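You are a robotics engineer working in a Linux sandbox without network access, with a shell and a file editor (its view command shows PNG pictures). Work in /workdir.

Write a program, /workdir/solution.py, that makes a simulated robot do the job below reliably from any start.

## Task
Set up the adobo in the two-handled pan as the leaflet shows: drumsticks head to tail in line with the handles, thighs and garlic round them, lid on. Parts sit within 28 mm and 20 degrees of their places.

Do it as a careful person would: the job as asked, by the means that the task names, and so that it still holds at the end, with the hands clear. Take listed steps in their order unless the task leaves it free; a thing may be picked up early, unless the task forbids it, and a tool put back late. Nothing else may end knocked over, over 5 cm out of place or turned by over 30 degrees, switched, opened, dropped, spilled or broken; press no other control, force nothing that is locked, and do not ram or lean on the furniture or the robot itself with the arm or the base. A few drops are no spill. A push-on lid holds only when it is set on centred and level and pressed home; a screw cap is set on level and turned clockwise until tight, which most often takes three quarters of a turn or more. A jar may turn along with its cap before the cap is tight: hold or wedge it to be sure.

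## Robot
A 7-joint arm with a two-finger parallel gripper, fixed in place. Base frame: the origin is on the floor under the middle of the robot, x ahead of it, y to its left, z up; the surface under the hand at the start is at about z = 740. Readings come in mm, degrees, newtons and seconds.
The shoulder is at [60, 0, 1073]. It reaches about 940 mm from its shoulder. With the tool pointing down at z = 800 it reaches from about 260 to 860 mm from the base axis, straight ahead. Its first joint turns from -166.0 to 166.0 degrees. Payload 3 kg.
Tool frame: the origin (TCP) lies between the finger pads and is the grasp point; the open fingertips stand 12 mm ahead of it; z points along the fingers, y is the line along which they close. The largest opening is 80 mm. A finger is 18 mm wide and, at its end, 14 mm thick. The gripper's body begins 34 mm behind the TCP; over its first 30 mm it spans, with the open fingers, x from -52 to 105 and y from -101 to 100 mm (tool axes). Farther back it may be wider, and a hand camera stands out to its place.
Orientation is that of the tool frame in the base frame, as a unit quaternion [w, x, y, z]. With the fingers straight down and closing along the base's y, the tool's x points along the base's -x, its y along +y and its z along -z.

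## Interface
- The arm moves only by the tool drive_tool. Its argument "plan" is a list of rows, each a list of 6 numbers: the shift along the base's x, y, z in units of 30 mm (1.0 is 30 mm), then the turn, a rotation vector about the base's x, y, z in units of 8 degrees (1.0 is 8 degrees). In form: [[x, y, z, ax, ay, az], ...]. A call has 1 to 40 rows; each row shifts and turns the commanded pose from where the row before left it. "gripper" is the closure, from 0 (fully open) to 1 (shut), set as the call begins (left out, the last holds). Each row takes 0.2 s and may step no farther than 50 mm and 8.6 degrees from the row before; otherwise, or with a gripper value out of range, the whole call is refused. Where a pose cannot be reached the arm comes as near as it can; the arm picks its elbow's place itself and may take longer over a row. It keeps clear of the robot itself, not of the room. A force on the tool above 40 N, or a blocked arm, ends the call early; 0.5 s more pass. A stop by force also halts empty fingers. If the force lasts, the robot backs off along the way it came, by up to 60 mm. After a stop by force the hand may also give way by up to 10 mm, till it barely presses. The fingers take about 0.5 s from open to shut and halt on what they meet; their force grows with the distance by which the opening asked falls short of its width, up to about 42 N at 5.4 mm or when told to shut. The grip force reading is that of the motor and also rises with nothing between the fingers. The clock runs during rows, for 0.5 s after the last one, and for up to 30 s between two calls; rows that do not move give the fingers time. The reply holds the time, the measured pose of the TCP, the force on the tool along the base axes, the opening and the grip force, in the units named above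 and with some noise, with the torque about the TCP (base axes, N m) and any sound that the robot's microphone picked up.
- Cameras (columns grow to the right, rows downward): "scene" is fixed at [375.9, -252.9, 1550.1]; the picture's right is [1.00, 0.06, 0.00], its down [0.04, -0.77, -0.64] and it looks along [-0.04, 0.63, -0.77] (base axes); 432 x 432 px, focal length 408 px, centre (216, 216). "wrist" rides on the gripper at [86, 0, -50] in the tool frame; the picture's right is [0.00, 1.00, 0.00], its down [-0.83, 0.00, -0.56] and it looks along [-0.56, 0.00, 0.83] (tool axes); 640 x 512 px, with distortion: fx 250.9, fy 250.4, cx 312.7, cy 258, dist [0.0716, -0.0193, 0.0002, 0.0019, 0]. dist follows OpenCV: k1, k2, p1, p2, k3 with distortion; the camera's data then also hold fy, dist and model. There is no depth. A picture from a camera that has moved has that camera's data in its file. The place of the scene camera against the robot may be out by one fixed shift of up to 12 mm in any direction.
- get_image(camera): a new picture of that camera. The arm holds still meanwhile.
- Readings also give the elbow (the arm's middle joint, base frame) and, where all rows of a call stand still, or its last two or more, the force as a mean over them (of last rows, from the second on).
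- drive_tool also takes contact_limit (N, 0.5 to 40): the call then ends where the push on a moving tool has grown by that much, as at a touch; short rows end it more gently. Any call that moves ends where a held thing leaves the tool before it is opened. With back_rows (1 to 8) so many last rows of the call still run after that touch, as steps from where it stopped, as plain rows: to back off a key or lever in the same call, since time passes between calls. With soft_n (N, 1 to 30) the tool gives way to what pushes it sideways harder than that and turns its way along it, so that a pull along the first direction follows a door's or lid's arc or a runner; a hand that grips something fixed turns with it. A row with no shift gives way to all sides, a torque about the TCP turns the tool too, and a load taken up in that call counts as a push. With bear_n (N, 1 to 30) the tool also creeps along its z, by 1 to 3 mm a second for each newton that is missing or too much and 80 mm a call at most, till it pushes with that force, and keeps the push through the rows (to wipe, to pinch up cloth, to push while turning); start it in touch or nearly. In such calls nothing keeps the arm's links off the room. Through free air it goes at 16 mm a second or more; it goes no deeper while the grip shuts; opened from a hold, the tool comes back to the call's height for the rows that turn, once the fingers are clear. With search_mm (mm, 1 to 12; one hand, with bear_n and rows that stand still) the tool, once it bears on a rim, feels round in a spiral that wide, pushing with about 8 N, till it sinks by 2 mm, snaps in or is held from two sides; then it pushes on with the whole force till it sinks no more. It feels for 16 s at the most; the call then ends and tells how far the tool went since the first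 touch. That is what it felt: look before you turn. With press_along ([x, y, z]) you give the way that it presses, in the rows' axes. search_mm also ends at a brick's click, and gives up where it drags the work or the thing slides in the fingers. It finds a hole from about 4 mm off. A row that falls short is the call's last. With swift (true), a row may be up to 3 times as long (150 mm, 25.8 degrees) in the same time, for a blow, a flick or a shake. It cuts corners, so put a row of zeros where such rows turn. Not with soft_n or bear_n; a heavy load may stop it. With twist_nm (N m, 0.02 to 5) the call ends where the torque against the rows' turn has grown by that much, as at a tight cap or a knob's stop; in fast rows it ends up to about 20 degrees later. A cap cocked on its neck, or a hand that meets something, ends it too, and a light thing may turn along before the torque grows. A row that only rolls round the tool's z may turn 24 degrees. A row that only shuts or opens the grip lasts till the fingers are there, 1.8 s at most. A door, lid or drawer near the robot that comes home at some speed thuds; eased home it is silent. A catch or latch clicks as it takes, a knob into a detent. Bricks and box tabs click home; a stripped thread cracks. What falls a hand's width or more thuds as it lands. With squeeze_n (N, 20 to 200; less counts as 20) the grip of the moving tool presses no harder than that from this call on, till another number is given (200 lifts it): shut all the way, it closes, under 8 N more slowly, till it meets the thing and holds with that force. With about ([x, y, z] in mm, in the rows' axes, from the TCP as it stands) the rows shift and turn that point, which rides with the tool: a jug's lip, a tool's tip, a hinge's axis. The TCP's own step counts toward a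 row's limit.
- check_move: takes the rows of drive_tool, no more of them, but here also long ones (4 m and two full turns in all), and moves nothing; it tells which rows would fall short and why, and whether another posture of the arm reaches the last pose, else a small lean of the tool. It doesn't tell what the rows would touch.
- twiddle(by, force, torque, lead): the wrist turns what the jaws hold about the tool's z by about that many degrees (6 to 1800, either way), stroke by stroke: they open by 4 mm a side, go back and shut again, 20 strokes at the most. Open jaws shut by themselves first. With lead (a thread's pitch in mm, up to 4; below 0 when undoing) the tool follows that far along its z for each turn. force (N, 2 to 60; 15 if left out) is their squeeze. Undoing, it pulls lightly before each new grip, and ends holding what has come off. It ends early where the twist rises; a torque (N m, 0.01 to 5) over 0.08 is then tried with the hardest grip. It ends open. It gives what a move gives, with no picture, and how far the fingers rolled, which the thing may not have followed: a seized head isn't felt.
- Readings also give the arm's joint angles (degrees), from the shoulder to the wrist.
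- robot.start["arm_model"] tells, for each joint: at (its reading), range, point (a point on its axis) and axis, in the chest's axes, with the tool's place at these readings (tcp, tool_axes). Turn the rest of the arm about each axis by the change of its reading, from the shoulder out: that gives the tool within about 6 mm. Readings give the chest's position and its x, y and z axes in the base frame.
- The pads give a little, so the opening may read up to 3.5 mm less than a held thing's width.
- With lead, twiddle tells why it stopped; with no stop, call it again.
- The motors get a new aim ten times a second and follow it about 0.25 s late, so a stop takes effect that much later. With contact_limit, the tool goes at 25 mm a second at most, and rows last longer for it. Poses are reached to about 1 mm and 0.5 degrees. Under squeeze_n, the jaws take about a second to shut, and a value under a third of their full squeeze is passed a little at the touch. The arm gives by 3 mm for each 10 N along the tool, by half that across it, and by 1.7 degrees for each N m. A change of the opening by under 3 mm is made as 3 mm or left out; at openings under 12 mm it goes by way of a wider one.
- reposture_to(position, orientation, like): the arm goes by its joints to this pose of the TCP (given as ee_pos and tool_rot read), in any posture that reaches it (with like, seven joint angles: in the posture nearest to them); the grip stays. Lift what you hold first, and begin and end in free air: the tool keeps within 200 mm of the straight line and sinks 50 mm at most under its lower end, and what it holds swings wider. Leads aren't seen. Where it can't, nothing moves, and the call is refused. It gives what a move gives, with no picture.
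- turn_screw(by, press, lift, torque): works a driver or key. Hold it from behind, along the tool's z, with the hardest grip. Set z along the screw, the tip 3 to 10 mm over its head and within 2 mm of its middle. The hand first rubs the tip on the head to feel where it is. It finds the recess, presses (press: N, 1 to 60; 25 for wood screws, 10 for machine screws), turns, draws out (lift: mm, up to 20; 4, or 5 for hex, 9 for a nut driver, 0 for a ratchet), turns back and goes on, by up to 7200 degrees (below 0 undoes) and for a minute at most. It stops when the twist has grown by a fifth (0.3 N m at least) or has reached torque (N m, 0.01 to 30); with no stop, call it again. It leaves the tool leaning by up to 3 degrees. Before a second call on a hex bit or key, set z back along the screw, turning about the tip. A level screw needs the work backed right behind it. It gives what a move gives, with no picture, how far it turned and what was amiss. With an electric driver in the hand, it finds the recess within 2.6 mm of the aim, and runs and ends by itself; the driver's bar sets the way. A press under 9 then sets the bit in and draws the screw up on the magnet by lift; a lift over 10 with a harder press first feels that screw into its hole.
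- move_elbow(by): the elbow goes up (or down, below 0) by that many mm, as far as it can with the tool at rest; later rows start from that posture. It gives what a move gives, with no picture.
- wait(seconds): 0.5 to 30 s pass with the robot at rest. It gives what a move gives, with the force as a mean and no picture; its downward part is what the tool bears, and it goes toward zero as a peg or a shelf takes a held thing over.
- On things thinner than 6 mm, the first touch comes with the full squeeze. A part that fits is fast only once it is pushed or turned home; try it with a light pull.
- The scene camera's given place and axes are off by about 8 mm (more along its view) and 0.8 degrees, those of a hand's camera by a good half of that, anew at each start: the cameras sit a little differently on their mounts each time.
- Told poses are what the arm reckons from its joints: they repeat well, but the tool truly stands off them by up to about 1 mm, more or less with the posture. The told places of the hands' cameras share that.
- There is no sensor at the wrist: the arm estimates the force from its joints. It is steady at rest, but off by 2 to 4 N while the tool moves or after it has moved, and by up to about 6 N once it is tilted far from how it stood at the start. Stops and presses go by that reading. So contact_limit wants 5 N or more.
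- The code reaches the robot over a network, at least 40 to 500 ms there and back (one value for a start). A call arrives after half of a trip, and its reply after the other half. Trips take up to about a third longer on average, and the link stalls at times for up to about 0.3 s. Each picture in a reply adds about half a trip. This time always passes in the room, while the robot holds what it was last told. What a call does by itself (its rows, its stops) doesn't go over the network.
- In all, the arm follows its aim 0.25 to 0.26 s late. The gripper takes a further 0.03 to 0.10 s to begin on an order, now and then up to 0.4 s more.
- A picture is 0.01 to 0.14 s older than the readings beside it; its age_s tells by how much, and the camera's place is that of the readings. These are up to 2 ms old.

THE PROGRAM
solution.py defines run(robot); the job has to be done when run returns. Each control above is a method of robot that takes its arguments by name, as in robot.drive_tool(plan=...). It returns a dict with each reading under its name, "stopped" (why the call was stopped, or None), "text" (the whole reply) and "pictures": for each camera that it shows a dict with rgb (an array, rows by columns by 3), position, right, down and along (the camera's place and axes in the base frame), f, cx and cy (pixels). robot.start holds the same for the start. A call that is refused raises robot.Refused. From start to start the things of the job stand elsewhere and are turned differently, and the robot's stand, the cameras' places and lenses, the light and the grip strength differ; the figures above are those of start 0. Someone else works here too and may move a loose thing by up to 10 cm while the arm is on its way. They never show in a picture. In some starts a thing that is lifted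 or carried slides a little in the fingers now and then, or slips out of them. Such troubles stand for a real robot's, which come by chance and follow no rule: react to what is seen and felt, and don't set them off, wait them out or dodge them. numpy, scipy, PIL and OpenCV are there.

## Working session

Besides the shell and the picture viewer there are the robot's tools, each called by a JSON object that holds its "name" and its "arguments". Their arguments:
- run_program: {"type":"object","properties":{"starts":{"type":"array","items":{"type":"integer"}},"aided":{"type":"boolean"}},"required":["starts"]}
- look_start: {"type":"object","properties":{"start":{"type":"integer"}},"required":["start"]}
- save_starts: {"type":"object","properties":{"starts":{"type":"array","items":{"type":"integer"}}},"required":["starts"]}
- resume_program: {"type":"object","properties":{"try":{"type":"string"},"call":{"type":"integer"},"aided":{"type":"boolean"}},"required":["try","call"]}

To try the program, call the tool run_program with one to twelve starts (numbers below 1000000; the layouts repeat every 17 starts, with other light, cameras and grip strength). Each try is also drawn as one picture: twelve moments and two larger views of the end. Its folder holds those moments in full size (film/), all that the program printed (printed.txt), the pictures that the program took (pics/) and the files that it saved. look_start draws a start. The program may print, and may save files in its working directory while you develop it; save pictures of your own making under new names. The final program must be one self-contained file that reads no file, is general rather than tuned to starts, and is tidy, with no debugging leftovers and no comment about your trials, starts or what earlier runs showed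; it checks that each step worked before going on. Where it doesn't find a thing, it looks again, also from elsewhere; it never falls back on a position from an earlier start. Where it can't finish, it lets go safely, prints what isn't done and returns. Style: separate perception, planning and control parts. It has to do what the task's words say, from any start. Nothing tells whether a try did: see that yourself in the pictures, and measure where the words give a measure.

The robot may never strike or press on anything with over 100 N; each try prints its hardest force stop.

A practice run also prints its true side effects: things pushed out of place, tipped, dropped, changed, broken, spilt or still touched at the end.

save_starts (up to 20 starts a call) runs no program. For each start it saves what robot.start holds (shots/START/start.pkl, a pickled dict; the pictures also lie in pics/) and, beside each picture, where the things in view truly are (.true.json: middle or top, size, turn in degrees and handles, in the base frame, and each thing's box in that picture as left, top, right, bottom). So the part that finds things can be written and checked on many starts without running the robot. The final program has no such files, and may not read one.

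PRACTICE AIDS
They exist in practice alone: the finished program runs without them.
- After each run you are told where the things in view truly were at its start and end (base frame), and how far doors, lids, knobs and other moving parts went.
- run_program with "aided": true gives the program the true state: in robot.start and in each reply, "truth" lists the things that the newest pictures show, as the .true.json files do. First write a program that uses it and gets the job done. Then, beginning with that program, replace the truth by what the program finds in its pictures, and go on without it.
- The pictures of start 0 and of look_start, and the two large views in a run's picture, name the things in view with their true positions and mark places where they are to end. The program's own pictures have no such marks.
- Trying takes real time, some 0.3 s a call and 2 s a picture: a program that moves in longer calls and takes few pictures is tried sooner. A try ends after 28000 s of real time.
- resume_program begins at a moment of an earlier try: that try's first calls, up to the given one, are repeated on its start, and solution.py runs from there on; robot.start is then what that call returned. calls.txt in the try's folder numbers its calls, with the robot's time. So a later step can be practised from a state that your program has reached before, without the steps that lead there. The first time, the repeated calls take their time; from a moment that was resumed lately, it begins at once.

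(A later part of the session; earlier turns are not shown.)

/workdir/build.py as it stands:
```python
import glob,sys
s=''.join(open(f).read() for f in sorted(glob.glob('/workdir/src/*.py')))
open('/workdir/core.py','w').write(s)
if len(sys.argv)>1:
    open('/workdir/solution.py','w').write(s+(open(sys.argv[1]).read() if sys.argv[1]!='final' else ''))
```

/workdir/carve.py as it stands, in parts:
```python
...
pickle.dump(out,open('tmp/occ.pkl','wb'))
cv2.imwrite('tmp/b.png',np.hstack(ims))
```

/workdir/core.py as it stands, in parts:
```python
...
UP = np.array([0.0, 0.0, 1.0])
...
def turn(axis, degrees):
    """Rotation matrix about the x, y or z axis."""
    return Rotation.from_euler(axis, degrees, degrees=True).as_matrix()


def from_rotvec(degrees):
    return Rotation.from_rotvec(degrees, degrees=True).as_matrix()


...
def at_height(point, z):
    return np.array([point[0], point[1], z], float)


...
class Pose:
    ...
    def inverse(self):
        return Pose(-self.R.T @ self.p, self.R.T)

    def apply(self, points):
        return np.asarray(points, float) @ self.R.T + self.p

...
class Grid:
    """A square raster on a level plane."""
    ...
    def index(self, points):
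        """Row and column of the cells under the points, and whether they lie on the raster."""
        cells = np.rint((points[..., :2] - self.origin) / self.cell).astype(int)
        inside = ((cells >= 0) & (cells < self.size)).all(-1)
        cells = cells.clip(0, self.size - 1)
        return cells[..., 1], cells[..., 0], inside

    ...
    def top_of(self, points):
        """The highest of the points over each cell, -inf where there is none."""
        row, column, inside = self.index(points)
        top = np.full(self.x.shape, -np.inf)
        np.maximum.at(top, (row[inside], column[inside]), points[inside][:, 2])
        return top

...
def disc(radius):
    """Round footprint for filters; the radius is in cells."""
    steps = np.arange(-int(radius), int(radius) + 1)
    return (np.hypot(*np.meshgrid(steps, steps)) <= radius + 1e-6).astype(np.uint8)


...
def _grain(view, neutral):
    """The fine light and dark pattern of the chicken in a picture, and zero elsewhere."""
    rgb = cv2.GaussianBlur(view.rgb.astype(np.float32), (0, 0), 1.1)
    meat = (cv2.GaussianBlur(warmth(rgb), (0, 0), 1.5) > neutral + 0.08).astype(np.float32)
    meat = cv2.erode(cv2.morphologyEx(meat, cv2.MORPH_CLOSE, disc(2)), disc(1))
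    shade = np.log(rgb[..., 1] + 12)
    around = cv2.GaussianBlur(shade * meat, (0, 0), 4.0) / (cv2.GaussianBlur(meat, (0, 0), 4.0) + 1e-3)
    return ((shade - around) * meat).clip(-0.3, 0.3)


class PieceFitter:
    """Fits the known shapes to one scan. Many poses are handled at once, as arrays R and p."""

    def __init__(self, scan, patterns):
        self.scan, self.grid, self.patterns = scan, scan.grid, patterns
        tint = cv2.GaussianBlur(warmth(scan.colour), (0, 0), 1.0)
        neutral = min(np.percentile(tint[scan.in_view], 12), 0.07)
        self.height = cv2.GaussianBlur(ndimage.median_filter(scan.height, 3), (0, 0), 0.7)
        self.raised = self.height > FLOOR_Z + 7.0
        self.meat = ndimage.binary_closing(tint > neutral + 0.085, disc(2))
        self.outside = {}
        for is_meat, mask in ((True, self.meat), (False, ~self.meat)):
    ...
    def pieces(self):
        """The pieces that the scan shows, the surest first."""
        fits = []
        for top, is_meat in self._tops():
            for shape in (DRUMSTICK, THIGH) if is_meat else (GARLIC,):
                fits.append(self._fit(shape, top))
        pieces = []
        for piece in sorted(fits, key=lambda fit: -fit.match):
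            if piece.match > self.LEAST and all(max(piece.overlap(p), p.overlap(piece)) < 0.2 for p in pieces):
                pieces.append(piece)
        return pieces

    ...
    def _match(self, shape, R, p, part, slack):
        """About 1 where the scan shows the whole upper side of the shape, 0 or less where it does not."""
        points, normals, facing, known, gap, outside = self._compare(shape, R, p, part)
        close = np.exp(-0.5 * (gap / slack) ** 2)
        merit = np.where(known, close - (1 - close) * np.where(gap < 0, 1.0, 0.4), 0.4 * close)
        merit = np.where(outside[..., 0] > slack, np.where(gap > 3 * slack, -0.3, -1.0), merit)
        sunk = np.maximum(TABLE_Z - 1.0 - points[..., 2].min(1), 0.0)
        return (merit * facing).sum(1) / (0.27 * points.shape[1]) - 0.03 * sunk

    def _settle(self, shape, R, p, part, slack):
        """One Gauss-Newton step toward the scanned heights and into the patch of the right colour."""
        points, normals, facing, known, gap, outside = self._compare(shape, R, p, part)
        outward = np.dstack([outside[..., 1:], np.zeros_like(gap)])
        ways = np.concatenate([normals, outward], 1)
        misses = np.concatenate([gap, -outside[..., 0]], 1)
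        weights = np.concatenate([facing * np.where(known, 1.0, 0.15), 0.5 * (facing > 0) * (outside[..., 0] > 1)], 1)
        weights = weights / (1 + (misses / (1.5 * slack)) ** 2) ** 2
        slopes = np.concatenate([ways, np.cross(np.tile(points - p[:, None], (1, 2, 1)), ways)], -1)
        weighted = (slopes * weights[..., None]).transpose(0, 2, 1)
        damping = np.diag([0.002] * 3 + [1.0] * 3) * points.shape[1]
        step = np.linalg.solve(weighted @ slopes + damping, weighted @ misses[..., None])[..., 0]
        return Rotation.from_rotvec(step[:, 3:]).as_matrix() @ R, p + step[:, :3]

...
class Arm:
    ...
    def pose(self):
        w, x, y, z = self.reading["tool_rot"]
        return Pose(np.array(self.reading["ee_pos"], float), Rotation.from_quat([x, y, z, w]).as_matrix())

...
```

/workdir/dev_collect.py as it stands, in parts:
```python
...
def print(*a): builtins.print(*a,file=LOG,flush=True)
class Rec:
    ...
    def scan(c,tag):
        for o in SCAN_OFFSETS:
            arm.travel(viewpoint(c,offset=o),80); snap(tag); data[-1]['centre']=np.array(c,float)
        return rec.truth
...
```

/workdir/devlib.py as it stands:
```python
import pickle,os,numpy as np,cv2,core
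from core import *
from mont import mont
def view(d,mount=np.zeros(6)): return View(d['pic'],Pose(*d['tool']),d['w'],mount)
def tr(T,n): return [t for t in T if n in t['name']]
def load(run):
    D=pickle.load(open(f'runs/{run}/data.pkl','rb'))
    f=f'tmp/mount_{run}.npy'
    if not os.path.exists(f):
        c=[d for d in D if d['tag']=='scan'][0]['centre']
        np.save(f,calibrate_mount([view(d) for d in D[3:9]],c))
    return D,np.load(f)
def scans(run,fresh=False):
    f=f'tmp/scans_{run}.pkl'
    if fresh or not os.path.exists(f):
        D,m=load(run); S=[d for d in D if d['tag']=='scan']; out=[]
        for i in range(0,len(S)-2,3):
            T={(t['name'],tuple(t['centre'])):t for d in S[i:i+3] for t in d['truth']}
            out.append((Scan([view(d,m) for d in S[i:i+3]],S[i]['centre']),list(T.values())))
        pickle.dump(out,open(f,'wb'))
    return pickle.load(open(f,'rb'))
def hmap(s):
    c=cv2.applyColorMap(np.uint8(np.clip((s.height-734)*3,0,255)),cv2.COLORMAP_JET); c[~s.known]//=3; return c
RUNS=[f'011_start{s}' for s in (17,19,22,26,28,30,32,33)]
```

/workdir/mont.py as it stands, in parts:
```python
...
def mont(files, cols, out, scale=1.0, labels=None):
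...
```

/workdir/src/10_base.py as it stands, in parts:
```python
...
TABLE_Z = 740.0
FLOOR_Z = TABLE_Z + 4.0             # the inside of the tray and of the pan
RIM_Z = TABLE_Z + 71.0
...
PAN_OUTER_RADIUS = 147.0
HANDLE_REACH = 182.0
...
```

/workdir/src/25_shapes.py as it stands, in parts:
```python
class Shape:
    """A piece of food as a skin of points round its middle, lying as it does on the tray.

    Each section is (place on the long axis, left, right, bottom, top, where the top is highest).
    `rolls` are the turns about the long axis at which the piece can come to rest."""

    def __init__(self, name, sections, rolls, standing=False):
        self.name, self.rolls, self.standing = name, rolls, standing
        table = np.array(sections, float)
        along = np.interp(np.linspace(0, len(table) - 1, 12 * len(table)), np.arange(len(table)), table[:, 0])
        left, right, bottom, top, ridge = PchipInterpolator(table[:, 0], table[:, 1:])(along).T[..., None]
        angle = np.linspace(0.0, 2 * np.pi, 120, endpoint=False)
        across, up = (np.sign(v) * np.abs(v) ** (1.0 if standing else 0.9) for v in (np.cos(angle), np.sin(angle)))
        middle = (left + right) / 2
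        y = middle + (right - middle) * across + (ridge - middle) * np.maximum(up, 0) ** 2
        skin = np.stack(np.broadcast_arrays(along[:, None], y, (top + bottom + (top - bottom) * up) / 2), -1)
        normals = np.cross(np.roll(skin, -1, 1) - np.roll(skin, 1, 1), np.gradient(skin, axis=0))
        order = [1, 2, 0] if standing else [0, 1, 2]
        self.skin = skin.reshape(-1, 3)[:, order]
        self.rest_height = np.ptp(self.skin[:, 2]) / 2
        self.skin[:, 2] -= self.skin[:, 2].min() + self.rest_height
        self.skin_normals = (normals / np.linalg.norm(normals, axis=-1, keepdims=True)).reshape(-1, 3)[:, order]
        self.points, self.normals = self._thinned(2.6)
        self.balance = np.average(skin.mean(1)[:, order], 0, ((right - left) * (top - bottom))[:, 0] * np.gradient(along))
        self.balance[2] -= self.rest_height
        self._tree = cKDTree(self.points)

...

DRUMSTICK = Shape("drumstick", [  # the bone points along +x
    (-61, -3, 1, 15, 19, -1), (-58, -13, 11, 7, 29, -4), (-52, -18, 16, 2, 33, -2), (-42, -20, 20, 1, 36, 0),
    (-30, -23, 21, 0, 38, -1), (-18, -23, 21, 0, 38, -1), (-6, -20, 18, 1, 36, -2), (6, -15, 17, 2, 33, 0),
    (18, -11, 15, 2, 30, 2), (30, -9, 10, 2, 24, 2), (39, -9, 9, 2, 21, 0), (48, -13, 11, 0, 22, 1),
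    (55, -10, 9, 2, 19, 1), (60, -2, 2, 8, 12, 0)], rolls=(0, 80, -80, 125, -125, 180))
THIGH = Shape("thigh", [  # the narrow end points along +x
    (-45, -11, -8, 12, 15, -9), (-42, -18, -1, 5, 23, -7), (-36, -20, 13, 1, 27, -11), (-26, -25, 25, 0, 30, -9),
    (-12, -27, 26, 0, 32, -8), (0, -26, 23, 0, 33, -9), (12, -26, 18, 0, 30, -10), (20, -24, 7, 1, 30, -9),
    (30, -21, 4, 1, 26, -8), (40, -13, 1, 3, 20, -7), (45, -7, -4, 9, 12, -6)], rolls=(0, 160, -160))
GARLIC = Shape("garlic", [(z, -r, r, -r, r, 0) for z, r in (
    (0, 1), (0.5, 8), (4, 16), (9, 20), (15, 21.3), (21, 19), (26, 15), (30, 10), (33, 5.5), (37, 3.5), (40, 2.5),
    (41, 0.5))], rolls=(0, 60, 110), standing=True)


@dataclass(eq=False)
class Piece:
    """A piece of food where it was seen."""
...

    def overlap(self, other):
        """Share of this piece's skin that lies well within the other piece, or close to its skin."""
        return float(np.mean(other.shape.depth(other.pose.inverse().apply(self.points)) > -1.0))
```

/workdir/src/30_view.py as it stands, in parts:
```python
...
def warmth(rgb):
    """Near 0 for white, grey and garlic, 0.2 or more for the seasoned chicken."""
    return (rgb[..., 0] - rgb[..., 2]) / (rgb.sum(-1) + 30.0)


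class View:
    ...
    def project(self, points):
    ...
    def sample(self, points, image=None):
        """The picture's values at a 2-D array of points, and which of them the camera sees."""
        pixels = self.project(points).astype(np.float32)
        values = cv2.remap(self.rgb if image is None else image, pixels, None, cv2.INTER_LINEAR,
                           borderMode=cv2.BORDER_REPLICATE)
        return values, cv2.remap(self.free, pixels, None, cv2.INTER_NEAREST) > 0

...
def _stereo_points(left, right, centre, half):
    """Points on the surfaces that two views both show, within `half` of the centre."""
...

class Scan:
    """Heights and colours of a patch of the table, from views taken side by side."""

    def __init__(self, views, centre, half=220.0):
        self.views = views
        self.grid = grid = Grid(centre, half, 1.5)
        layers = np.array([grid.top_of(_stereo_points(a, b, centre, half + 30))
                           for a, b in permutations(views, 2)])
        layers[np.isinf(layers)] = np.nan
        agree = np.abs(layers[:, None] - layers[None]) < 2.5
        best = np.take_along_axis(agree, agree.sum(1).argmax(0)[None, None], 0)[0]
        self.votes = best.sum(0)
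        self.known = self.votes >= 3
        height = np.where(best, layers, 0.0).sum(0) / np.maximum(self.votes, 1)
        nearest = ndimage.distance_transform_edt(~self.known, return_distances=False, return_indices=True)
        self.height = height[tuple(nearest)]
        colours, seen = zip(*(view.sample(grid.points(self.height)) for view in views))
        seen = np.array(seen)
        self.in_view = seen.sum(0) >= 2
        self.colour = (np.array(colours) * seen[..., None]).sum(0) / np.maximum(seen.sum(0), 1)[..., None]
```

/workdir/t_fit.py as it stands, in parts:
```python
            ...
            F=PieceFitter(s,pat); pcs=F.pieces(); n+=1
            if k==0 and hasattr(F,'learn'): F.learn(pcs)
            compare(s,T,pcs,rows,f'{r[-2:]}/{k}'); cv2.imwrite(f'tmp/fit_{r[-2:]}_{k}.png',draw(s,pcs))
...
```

View /workdir/tmp/a.png

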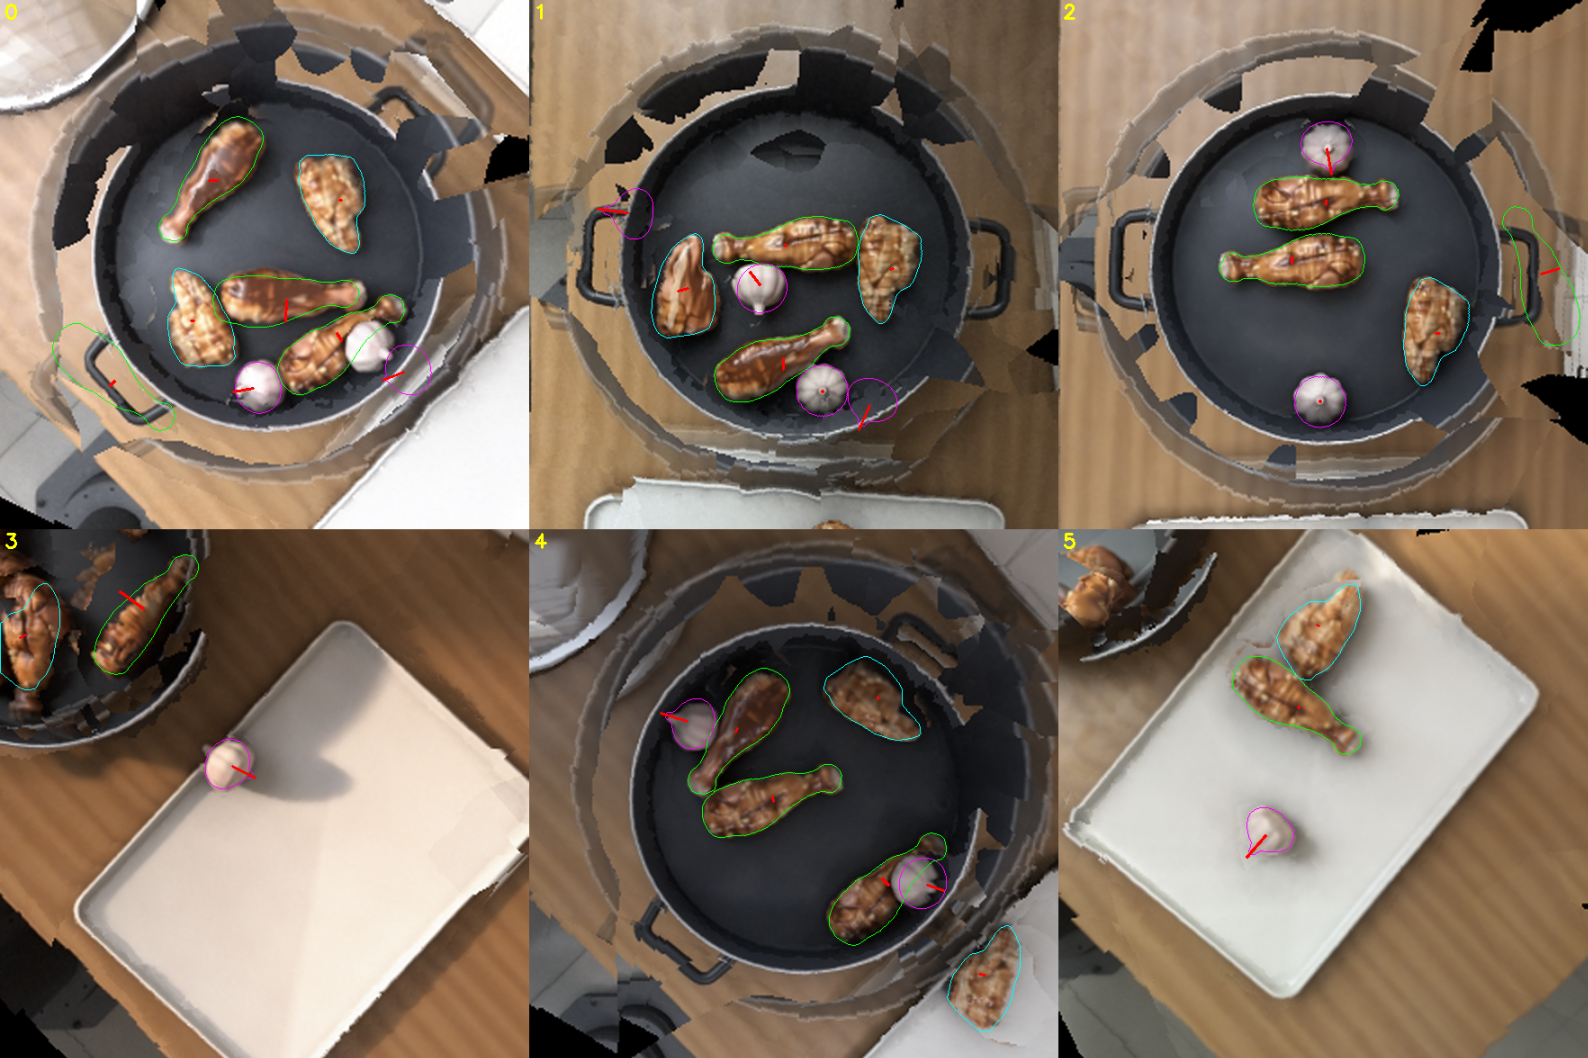

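```bash
cd /workdir && python3 - <<'EOF'
p='/workdir/src/25_shapes.py'; s=open(p).read()
s=s.replace("Each section is (place on the long axis, left, right, bottom, top, where the top is highest).\n    `rolls` are the turns about the long axis at which the piece can come to rest.","Each section is (place on the long axis, left, right, bottom, top at the left, top at the right),\n    and `roundness` runs from 1 for an ellipse toward 0 for a box. `rolls` are the turns about x\n    from which the search for a piece's pose begins.")
s=s.replace("def __init__(self, name, sections, rolls, standing=False):","def __init__(self, name, sections, roundness, rolls, standing=False):")
a=s.index("        left, right, bottom, top, ridge"); b=s.index("        normals = np.cross")
s=s[:a]+'''        left, right, bottom, top_left, top_right = PchipInterpolator(table[:, 0], table[:, 1:])(along).T[..., None]
        angle = np.linspace(0.0, 2 * np.pi, 120, endpoint=False)
        across, up = (0.5 + 0.5 * np.sign(v) * np.abs(v) ** roundness for v in (np.cos(angle), np.sin(angle)))
        top = top_left + (top_right - top_left) * across
        skin = np.stack(np.broadcast_arrays(along[:, None], left + (right - left) * across, bottom + (top - bottom) * up), -1)
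'''+s[b:]
s=s.replace("((right - left) * (top - bottom))[:, 0] * np.gradient(along)","((right - left) * (top - bottom)).mean(1) * np.gradient(along)")
a=s.index("DRUMSTICK = "); b=s.index("@dataclass(eq=False)")
s=s[:a]+'''DRUMSTICK = Shape("drumstick", [  # the bone points along +x
    (-61, -3, 1, 15, 19, 19), (-58, -13, 11, 7, 33, 24), (-52, -18, 16, 2, 33, 31), (-42, -20, 20, 1, 36, 37),
    (-30, -23, 21, 0, 39, 37), (-18, -23, 21, 0, 38, 38), (-6, -20, 18, 1, 36, 35), (6, -15, 17, 2, 34, 32),
    (18, -11, 15, 2, 29, 29), (30, -9, 10, 2, 21, 27), (39, -9, 9, 2, 20, 21), (48, -13, 11, 0, 20, 23),
    (55, -10, 9, 2, 18, 20), (60, -2, 2, 8, 12, 12)], 0.88, rolls=(0, 45, -45, 93, -93, 125, -125, 180))
THIGH = Shape("thigh", [  # the narrow end points along +x
    (-45, -11, -8, 12, 15, 15), (-42, -18, -1, 5, 21, 25), (-36, -20, 13, 1, 31, 19), (-26, -25, 25, 0, 35, 21),
    (-12, -27, 26, 0, 35, 24), (0, -26, 23, 0, 36, 25), (12, -26, 18, 0, 34, 23), (20, -24, 7, 1, 30, 29),
    (30, -21, 4, 1, 25, 26), (40, -13, 1, 3, 20, 19), (45, -7, -4, 9, 12, 12)], 0.78, rolls=(0, 40, -40, 161, -161))
GARLIC = Shape("garlic", [(z, -r, r, -r, r, r) for z, r in (  # the stem points along +z
    (0, 1), (0.5, 8), (4, 16), (9, 20), (15, 21.3), (21, 19), (26, 15), (30, 10), (33, 5.5), (37, 3.5), (40, 2.5),
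    (41, 0.5))], 1.0, rolls=(0, 25, 50, 80, 110), standing=True)


'''+s[b:]
s=s.replace('''    def overlap(self, other):
        """Share of this piece's skin that lies well within the other piece, or close to its skin."""''','''    def overlap(self, other):
        """Share of this piece's skin that lies on or within the other piece."""''')
open(p,'w').write(s)

p='/workdir/src/30_view.py'; s=open(p).read()
s=s.replace('''    def __init__(self, views, centre, half=220.0):
        self.views = views
        self.grid = grid = Grid(centre, half, 1.5)
        layers = np.array([grid.top_of(_stereo_points(a, b, centre, half + 30))
                           for a, b in permutations(views, 2)])
''','''    def __init__(self, views, centre, pan, half=220.0):
        self.views = views
        self.grid = grid = Grid(centre, half, 1.5)
        clouds = [_stereo_points(a, b, centre, half + 30) for a, b in permutations(views, 2)]
        layers = np.array([grid.top_of(cloud[~_belongs_to_pan(cloud, pan)]) for cloud in clouds])
''')
s=s.replace('''class Scan:
    """Heights and colours of a patch of the table, from views taken side by side."""''','''def _belongs_to_pan(points, pan):
    """Which points lie on the pan's wall or handles, or in the blur that stereo leaves round them."""
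    x, y, z = pan.inverse().apply(points).T
    radius = np.hypot(x, y)
    wall = (radius > np.interp(z, (FLOOR_Z + 45, RIM_Z - 8), (132.0, 116.0))) & (radius < 170.0) & (z > FLOOR_Z + 45)
    handles = (radius > PAN_OUTER_RADIUS) & (np.abs(x) < 62.0) & (np.abs(y) < HANDLE_REACH + 20) & (z > FLOOR_Z + 34)
    return wall | handles | ((radius > 134.0) & (radius < 152.0) & (z > FLOOR_Z + 10))


class Scan:
    """Heights and colours of a patch of the table, without the pan's wall, from views taken side by side."""''')
open(p,'w').write(s)

p='/workdir/devlib.py'; s=open(p).read()
s=s.replace("S[i]['centre']),list","S[i]['centre'],pan),list").replace("out=[]\n","out=[]; t=tr(D[3]['truth'],'handled')[0]; pan=Pose(at_height(t['centre'],0),turn('z',t['yaw']))\n")
open(p,'w').write(s)
EOF
cat > src/40_pieces.py <<'EOF'


# ======================================================================================
# Perception: the pieces of food
# ======================================================================================

def _grain(view, neutral):
    """The fine light and dark pattern of the chicken in a picture, and zero elsewhere."""
    rgb = cv2.GaussianBlur(view.rgb.astype(np.float32), (0, 0), 1.1)
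    meat = (cv2.GaussianBlur(warmth(rgb), (0, 0), 1.5) > neutral + 0.08).astype(np.float32)
    meat = cv2.erode(cv2.morphologyEx(meat, cv2.MORPH_CLOSE, disc(2)), disc(1))
    shade = np.log(rgb[..., 1] + 12)
    around = cv2.GaussianBlur(shade * meat, (0, 0), 4.0) / (cv2.GaussianBlur(meat, (0, 0), 4.0) + 1e-3)
    return ((shade - around) * meat).clip(-0.3, 0.3)


def _streaks(view):
    """Thin lines in a picture, as vectors whose angle is twice that of the line's normal."""
    shade = cv2.GaussianBlur(np.log(view.rgb.mean(-1, dtype=np.float32) + 12), (0, 0), 0.9)
    xx, yy, xy = (cv2.Sobel(shade, -1, *order, scale=0.25) for order in ((2, 0), (0, 2), (1, 1)))
    line = cv2.GaussianBlur(np.dstack([xx * xx - yy * yy, 2 * xy * (xx + yy), xx * xx + yy * yy + 2 * xy * xy]), (0, 0), 1.0)
    return line[..., :2] / (line[..., 2:] + 0.006 ** 2)


class PieceFitter:
    """Fits the known shapes to one scan. Many poses are handled at once, as arrays R and p.

    `patterns` holds the grain on the upper side of each kind of chicken, once that has been seen."""

    LEAST_MATCH = 0.45

    def __init__(self, scan, patterns):
        self.scan, self.grid, self.patterns = scan, scan.grid, patterns
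        tint = cv2.GaussianBlur(warmth(scan.colour), (0, 0), 1.0)
        neutral = min(np.percentile(tint[scan.in_view], 12), 0.07)
        self.height = cv2.GaussianBlur(ndimage.median_filter(scan.height, 3), (0, 0), 0.7)
        meat = ndimage.binary_closing(tint > neutral + 0.085, disc(2))
        raised = self.height > FLOOR_Z + 7.0
        self.patches = {DRUMSTICK: meat & raised, THIGH: meat & raised, GARLIC: ~meat & raised}
        self.outside = {}
        for shape, patch in self.patches.items():
            distance = cv2.GaussianBlur(ndimage.distance_transform_edt(~patch), (0, 0), 1.0)
            self.outside[shape] = np.dstack([distance * self.grid.cell, *np.gradient(distance)[::-1]])
        self.grains = [_grain(view, neutral) for view in scan.views]
        self.streaks = [_streaks(view) for view in scan.views]
        self.random = np.random.default_rng(0)

    def pieces(self):
        """The pieces that the scan shows, the surest first."""
        fits = [self._fit(shape, top) for shape in self.patches for top in self._tops(shape)]
        pieces = []
        for _, piece in sorted(fits, key=lambda fit: -fit[0]):
            if piece.match > self.LEAST_MATCH and all(max(piece.overlap(p), p.overlap(piece)) < 0.2 for p in pieces):
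                pieces.append(piece)
        return pieces

    def learn_patterns(self, pieces):
        """Keeps the grain of the chicken that lies right side up."""
        for shape in (DRUMSTICK, THIGH):
            poses = [piece.pose for piece in pieces if piece.shape is shape and piece.tilt < 15.0 and piece.match > 0.7]
            if poses and shape not in self.patterns:
                grain, weight = self._grain_at(shape, np.array([q.R for q in poses]), np.array([q.p for q in poses]))
                self.patterns[shape] = np.average(grain, 0, weight) * np.minimum(3 * weight.max(0), 1)

    def _tops(self, shape):
        """Summits of the height map that have the shape's colour."""
        usable = self.patches[shape] & self.scan.in_view & (self.height < RIM_Z + 25.0)
        mound = cv2.GaussianBlur(np.where(usable, self.height - FLOOR_Z, 0.0), (0, 0), 3.5)
        solid = cv2.GaussianBlur((usable & self.scan.known).astype(float), (0, 0), 5.0)
        summits = (mound >= ndimage.maximum_filter(mound, footprint=disc(9))) & (mound > 17.0) & (solid > 0.3)
        cells = sorted(zip(*np.nonzero(summits)), key=lambda cell: -solid[cell])[:12]
        return [np.array([self.grid.x[cell], self.grid.y[cell], self.height[cell]]) for cell in cells]

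    def _fit(self, shape, top):
        """The best pose of the shape with its crown near that summit, and how much that explains."""
        angles = np.array(list(product(range(0, 360, 20), (0,) if shape.standing else (0, 20, -20), shape.rolls)))
        R, roll = Rotation.from_euler("ZYX", angles, degrees=True).as_matrix(), angles[:, 2]
        skin = shape.points[::4] @ R.transpose(0, 2, 1)
        crown = np.exp((skin[..., 2] - skin[..., 2].max(1, keepdims=True)) / 3.0)
        p = top - (skin * crown[..., None]).sum(1) / crown.sum(1)[:, None] - 2.0 * UP
        for keep, thinning, rounds, slack in ((20, 8, 3, 7.0), (18 if shape.standing else 4, 3, 7, 3.5)):
            best = self._best_of_each(roll, self._match(shape, R, p, 4, slack), keep)
            R, p, roll = R[best], p[best], roll[best]
            for _ in range(rounds):
                R, p = self._settle(shape, R, p, thinning, slack)
        match = self._match(shape, R, p, 1, 2.5)
        merit = match + 0.05 * (roll == 0) + (self._looks(shape, R, p) if shape.standing else 0.0)
        rivals = [k for k in self._best_of_each(roll, merit, 1) if match[k] > max(0.3, match.max() - 0.25)]
        merit, R, p = max([self._polish(shape, R[k], p[k]) for k in rivals] or [(0.0, R[0], p[0])], key=lambda f: f[0])
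        match = float(self._match(shape, R[None], p[None], 1, 2.5)[0])
        return merit * len(shape.points), Piece(shape, Pose(p, R), match)

    @staticmethod
    def _best_of_each(groups, merit, count):
        order = np.argsort(-merit)
        return np.concatenate([order[groups[order] == group][:count] for group in np.unique(groups)])

    def _polish(self, shape, R, p):
        """Random search near a pose for the best agreement in both shape and looks."""
        for spread in (1.5, 1.2, 0.8, 0.5):
            steps = np.vstack([np.zeros(6), self.random.normal(0, spread, (23, 6))])
            turns = steps[:, 3:] * ((5.0, 5.0, 0.0) if shape.standing else (4.0, 1.0, 1.2))
            Rs, ps = R @ from_rotvec(turns), p + steps[:, :3] * (1.0, 1.0, 0.5)
            merit = self._match(shape, Rs, ps, 2, 2.5) + self._looks(shape, Rs, ps) + 0.05 * (Rs[:, 2, 2] > 0.96)
            R, p = Rs[merit.argmax()], ps[merit.argmax()]
        return merit.max(), R, p

    def _compare(self, shape, R, p, thinning):
        """The skin's points and normals, their weights seen from above, whether their height is known,
        how far the scanned surface lies over them, and how far and which way they leave their colour."""
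        points = shape.points[::thinning] @ R.transpose(0, 2, 1) + p[:, None]
        normals = shape.normals[::thinning] @ R.transpose(0, 2, 1)
        row, column, inside = self.grid.index(points)
        facing = np.where(normals[..., 2] > 0.2, normals[..., 2], 0.0)
        facing *= (inside & self.scan.in_view[row, column]) / facing.sum(1, keepdims=True)
        gap = (self.height[row, column] - points[..., 2]) * np.maximum(normals[..., 2], 0.2)
        return points, normals, facing, self.scan.known[row, column], gap, self.outside[shape][row, column]

    def _match(self, shape, R, p, thinning, slack):
        """About 1 where the scan shows the whole upper side of the shape, 0 or less where it does not."""
        points, _, facing, known, gap, outside = self._compare(shape, R, p, thinning)
        close = np.exp(-0.5 * (gap / slack) ** 2)
        merit = np.where(known, close - (1 - close) * np.where(gap < 0, 1.0, 0.4), 0.5 * close)
        merit = np.where(outside[..., 0] > slack, np.where(gap > 3 * slack, -0.3, -1.0), merit)
        sunk = np.maximum(TABLE_Z - 1.0 - points[..., 2].min(1), 0.0)
        return (merit * facing).sum(1) - 0.03 * sunk

    def _settle(self, shape, R, p, thinning, slack):
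        """One Gauss-Newton step toward the scanned heights and into the patch of the right colour.
        The turn about the shape's own x is held, as its form tells little about that."""
        points, normals, facing, known, gap, outside = self._compare(shape, R, p, thinning)
        ways = np.concatenate([normals, np.dstack([outside[..., 1:], np.zeros_like(gap)])], 1)
        misses = np.concatenate([gap, -outside[..., 0]], 1)
        strays = (facing > 0) * (outside[..., 0] > 1) * facing.max(1, keepdims=True)
        weights = np.concatenate([facing * np.where(known, 1.0, 0.15), 0.5 * strays], 1)
        weights = weights / (1 + (misses / (1.5 * slack)) ** 2) ** 2
        slopes = np.concatenate([ways, np.cross(np.tile(points - p[:, None], (1, 2, 1)), ways) @ R], -1)
        weighted = (slopes * weights[..., None]).transpose(0, 2, 1)
        damping = np.diag([0.007] * 3 + ([1e6] * 3 if shape.standing else [1e6, 3.0, 3.0]))
        step = np.linalg.solve(weighted @ slopes + damping, weighted @ misses[..., None])[..., 0]
        return R @ Rotation.from_rotvec(step[:, 3:]).as_matrix(), p + step[:, :3]

    def _looks(self, shape, R, p):
        """A bonus where the garlic's streaks run toward its stem, or the chicken's grain is as learnt."""
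        if shape.standing:
            return 0.6 * self._streaks_along(shape, R, p)
        if shape not in self.patterns:
            return 0.0
        grain, weight = self._grain_at(shape, R, p)
        expected = 0.6 * self.patterns[shape]
        return 0.2 * (weight * expected * (2 * grain - expected)).sum(1) / (0.4 * (expected ** 2).sum())

    def _sights(self, shape, R, p, images):
        """For each view: the view, the skin's points, the image there, and how squarely it sees them."""
        points = shape.points @ R.transpose(0, 2, 1) + p[:, None]
        for view, image in zip(self.scan.views, images):
            values, seen = view.sample(points, image)
            sight = np.einsum("ni,nij->nj", view.camera.p - p, R)
            square = sight @ shape.normals.T / np.linalg.norm(sight, axis=1)[:, None]
            yield view, points, values, np.maximum(square - 0.35, 0.0) * seen

    def _grain_at(self, shape, R, p):
        total, weight = 0.0, 1e-6
        for _, _, values, share in self._sights(shape, R, p, self.grains):
            total, weight = total + values * share, weight + share
        return total / weight, weight / len(self.grains)

    def _streaks_along(self, shape, R, p):
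        meridians = np.cross(shape.normals, np.cross(UP, shape.points))
        meridians = meridians / np.linalg.norm(meridians, axis=1)[:, None] @ R.transpose(0, 2, 1)
        total, weight = 0.0, 1e-6
        for view, points, values, share in self._sights(shape, R, p, self.streaks):
            run = view.project(points + meridians) - view.project(points)
            angle = 2 * np.arctan2(run[..., 1], run[..., 0])
            total = total - ((values[..., 0] * np.cos(angle) + values[..., 1] * np.sin(angle)) * share).sum(1)
            weight = weight + share.sum(1)
        return total / weight
EOF
python3 build.py; rm tmp/scans_*; sed -i "s/if k==0 and hasattr(F,'learn'): F.learn(pcs)/F.learn_patterns(pcs)/" t_fit.py; python3 t_fit.py
```

```text
19/3 MISSED drumstick 98 50 [361.0, 378.0, 794.0]
19/5 off drumstick [ 44. 144.   2.  -5.  -0.   7.] 0.62
30/7 off garlic [  0. 128.  -1.   0. -10.   0.] 0.55
32/7 off garlic [101. 120.   6.  -4.   1.   0.] 0.78
drumstick True 54 tilt err [1.4 2.7] xy [0.8 1.8] z [-1.5 -0.3  1.3] yaw [-2.1 -0.6  0.6] match [0.53 0.73 0.85]
drumstick False 19 tilt err [ 1.2 18.1] xy [1.4 3. ] z [-2.9 -0.7  1.9] yaw [-0.9  1.2  5.9] match [0.58 0.59 0.73]
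thigh True 35 tilt err [2.1 6. ] xy [1.2 1.7] z [-2.3 -1.1  0.4] yaw [-4.8 -2.4 -0.5] match [0.62 0.76 0.85]
thigh False 4 tilt err [2.2 3.5] xy [1.2 2.5] z [-0.2  0.5  2.3] yaw [-4.2 -2.6 -0.8] match [0.82 0.82 0.83]
garlic True 20 tilt err [ 3.9 15.4] xy [0.9 2.5] z [-0.9  0.6  1.8] yaw [0. 0. 0.] match [0.55 0.64 0.8 ]
garlic False 10 tilt err [ 6.3 21.5] xy [1.9 5.8] z [-2.2 -1.   1.1] yaw [0. 0. 0.] match [0.63 0.66 0.76]
6.867295630276203
```

```bash
cd /workdir
python3 - <<'EOF'
from t_fit import *
ims=[]
for r,k,c in (('011_start30',7,(610,201)),('011_start19',3,(361,378)),('011_start30',7,(603,-9))):
    s,T=scans(r)[k]; row,col,_=s.grid.index(np.array(c,float)); sl=np.s_[row-40:row+40,col-40:col+40]
    f=lambda a:cv2.resize(a[sl][::-1],None,fx=4,fy=4,interpolation=cv2.INTER_NEAREST)
    ims+=[f(np.uint8(s.colour[...,::-1])),f(hmap(s))]
    for v in s.views:
        u=v.project(at_height(c,770)).astype(int); ims.append(cv2.resize(v.rgb[max(u[1]-53,0):u[1]+53,u[0]-53:u[0]+53,::-1],None,fx=3,fy=3))
mont(ims,5,'tmp/a.png')
EOF
```

```text
(no output)
```

View /workdir/tmp/a.png

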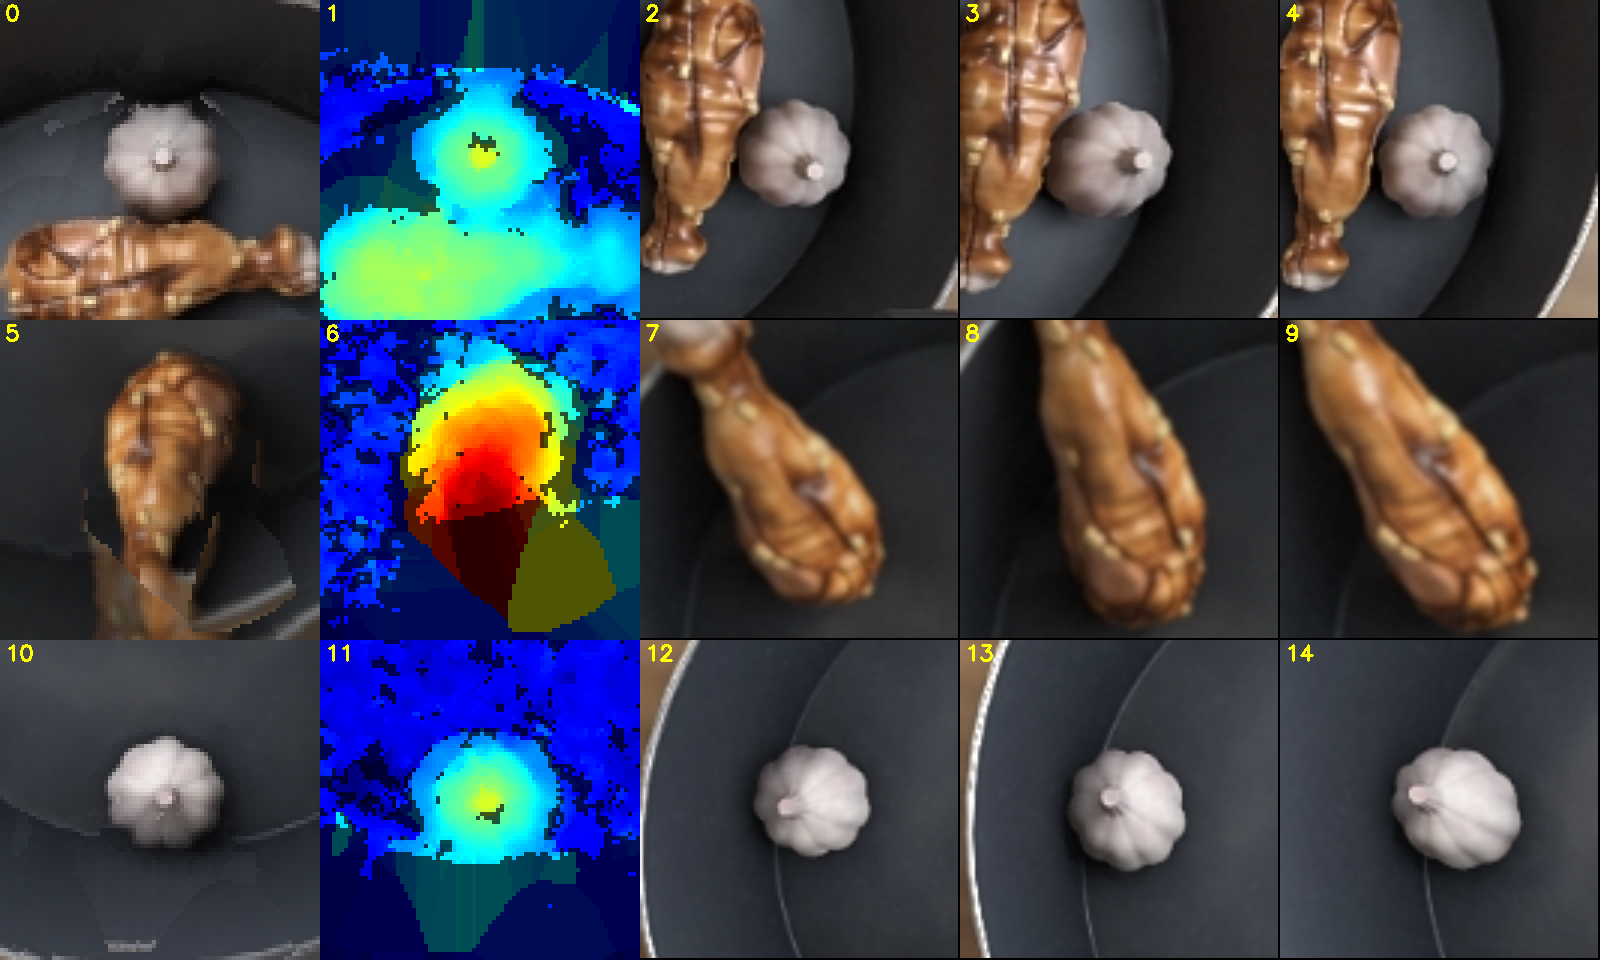

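```bash
cd /workdir && python3 - <<'EOF'
from t_fit import *
s,T=scans('011_start30')[7]; F=PieceFitter(s,{})
print(F._tops(GARLIC))
for c in ((610,201),(603,-9)):
  for z in (760,762,764,766):
    R=np.eye(3)[None]; p=np.array([[*c,z]],float); print(z,F._match(GARLIC,R,p,1,2.5),F._looks(GARLIC,R,p),end=' ')
    for k in range(7): R,p=F._settle(GARLIC,R,p,3,3.5)
    print(p.round(1),F._match(GARLIC,R,p,1,2.5),F._looks(GARLIC,R,p))
for t in F._tops(GARLIC):
    m,pc=F._fit(GARLIC,t); print(m/len(GARLIC.points),pc.tilt,pc.pose.p,pc.match)
EOF
```

```text
[array([603.8057558 , -10.91632313, 783.79591175]), array([606.8057558 , 206.58367687, 776.703584  ])]
760 [-0.06903599] [-0.05945506] [[610.1 200.5 764.8]] [0.348142] [-0.04927164]
762 [0.20124644] [-0.05283166] [[610.1 200.5 764.8]] [0.34578843] [-0.04872009]
764 [0.35823554] [-0.04546861] [[610.1 200.5 764.8]] [0.34807057] [-0.04944013]
766 [0.24906347] [-0.03587231] [[610.1 200.5 764.8]] [0.34835989] [-0.04939465]
760 [0.32453326] [0.03294913] [[603.7 -10.8 764.7]] [0.89157782] [0.08069287]
762 [0.63670028] [0.04111668] [[603.7 -10.8 764.6]] [0.89302681] [0.08027564]
764 [0.80798491] [0.04988071] [[603.6 -10.8 764.7]] [0.89158788] [0.08069127]
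766 [0.66529952] [0.05809996] [[603.7 -10.8 764.6]] [0.8947058] [0.08021945]
1.0446511056194019 0.00024395078641218127 [603.77213718 -10.8834901  764.54969253] 0.907419611456999
0.6510108100400687 129.1801547727594 [609.8712082  201.93428316 753.73681595] 0.5553239488701929
```

```bash
cd /workdir && python3 - <<'EOF'
from t_fit import *
ims=[]
for r,k,c in (('011_start30',7,(610,201)),('011_start28',7,(476,169)),('011_start22',7,(502,205)),('011_start19',0,(531,122))):
    s,T=scans(r)[k]; F=PieceFitter(s,{}); row,col,_=s.grid.index(np.array(c,float)); sl=np.s_[row-27:row+27,col-27:col+27]
    f=lambda a:cv2.resize(a[sl][::-1],None,fx=5,fy=5,interpolation=cv2.INTER_NEAREST)
    tint=warmth(s.colour)-min(np.percentile(warmth(s.colour)[s.in_view],12),.07)
    ims+=[f(np.uint8(s.colour[...,::-1])),f(cv2.applyColorMap(np.uint8(np.clip(tint*1000,0,255)),cv2.COLORMAP_JET))]
    v=s.views[0]; u=v.project(at_height(c,770)).astype(int); w=np.s_[max(u[1]-33,0):u[1]+33,u[0]-33:u[0]+33]
    ims.append(cv2.resize(v.rgb[w][...,::-1],None,fx=4,fy=4))
    st=F.streaks[0][w]; hsv=np.dstack([np.degrees(np.arctan2(st[...,1],st[...,0]))%360/2,np.full(st.shape[:2],255),np.hypot(st[...,0],st[...,1])*255]).astype(np.uint8)
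    ims.append(cv2.resize(cv2.cvtColor(hsv,cv2.COLOR_HSV2BGR),None,fx=4,fy=4))
mont(ims,4,'tmp/a.png')
EOF
```

```text
Traceback (most recent call last):
  File "<stdin>", line 7, in <module>
  File "<stdin>", line 5, in <lambda>
cv2.error: OpenCV(4.12.0) /io/opencv/modules/imgproc/src/resize.cpp:4208: error: (-215:Assertion failed) !ssize.empty() in function 'resize'
```

View /workdir/tmp/a.png

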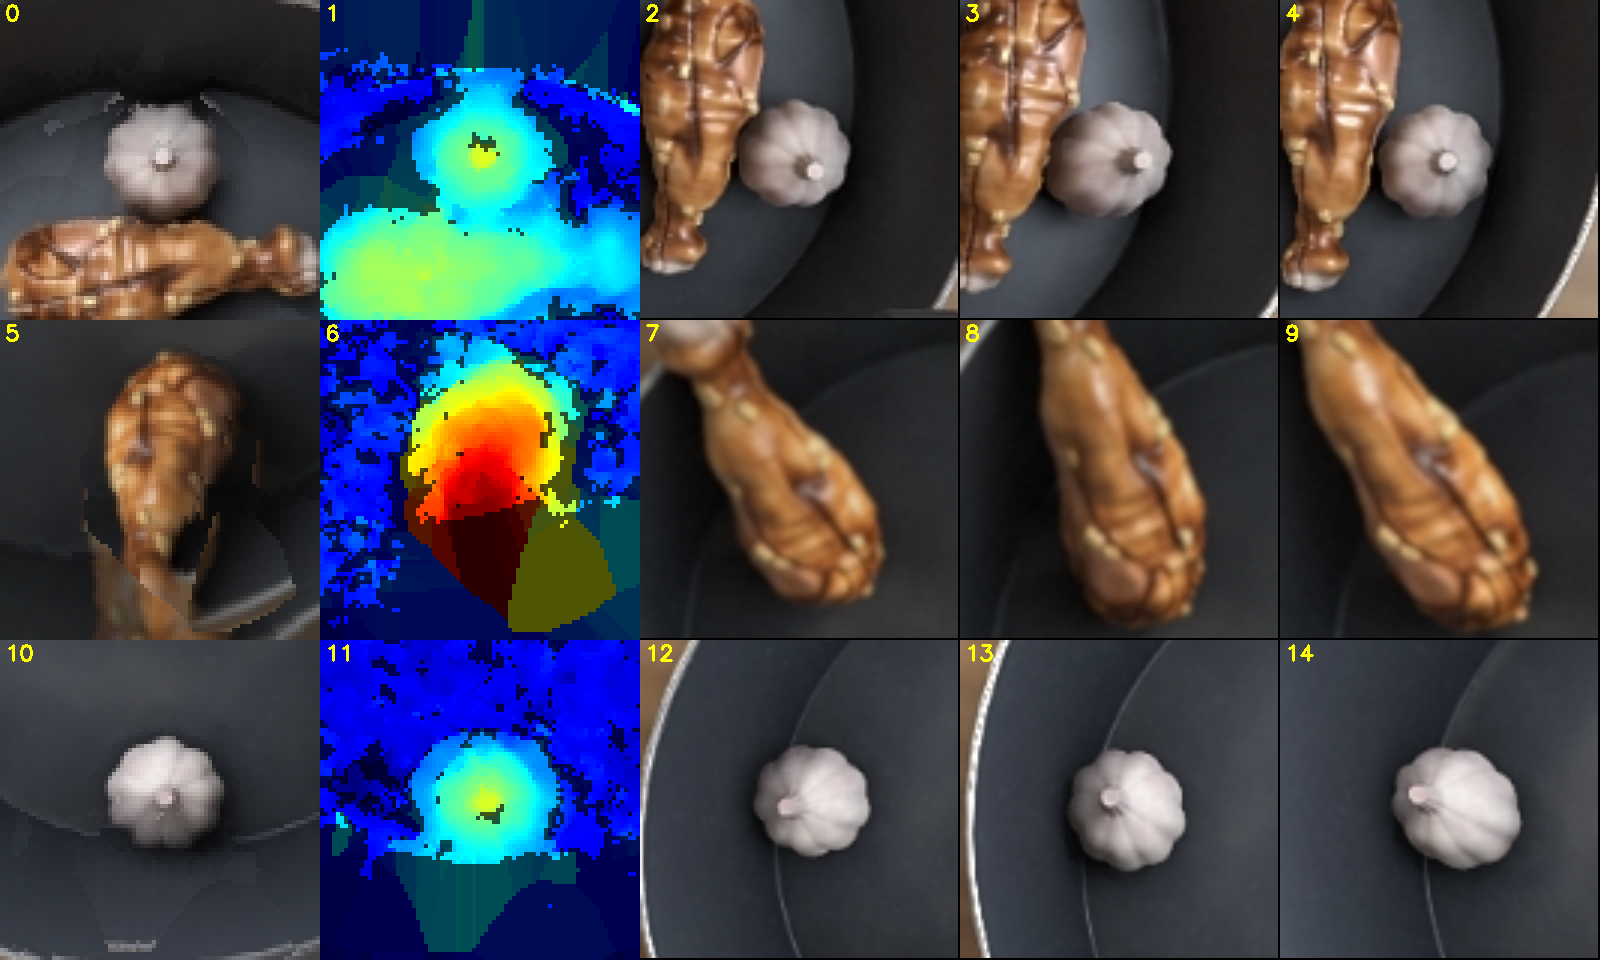

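```bash
cd /workdir && python3 - <<'EOF'
from t_fit import *
ims=[]
for r,k,c in (('011_start30',7,(610,201)),('011_start28',7,(476,169)),('011_start19',7,(512,188))):
    s,T=scans(r)[k]; F=PieceFitter(s,{}); row,col,_=s.grid.index(np.array(c,float)); sl=np.s_[row-22:row+22,col-22:col+22]
    f=lambda a:cv2.resize(a[sl][::-1],None,fx=5,fy=5,interpolation=cv2.INTER_NEAREST)
    tint=warmth(s.colour)-min(np.percentile(warmth(s.colour)[s.in_view],12),.07)
    ims+=[f(np.uint8(s.colour[...,::-1])),f(cv2.applyColorMap(np.uint8(np.clip(tint*1000,0,255)),cv2.COLORMAP_JET))]
    v=s.views[0]; u=v.project(at_height(c,770)).astype(int); w=np.s_[max(u[1]-27,0):u[1]+27,u[0]-27:u[0]+27]
    ims.append(cv2.resize(v.rgb[w][...,::-1],None,fx=4,fy=4))
    st=F.streaks[0][w]; hsv=np.dstack([np.degrees(np.arctan2(st[...,1],st[...,0]))%360/2,np.full(st.shape[:2],255),np.hypot(st[...,0],st[...,1])*255]).astype(np.uint8)
    ims.append(cv2.resize(cv2.cvtColor(hsv,cv2.COLOR_HSV2BGR),None,fx=4,fy=4))
mont(ims,4,'tmp/b.png')
EOF
```

```text
(no output)
```

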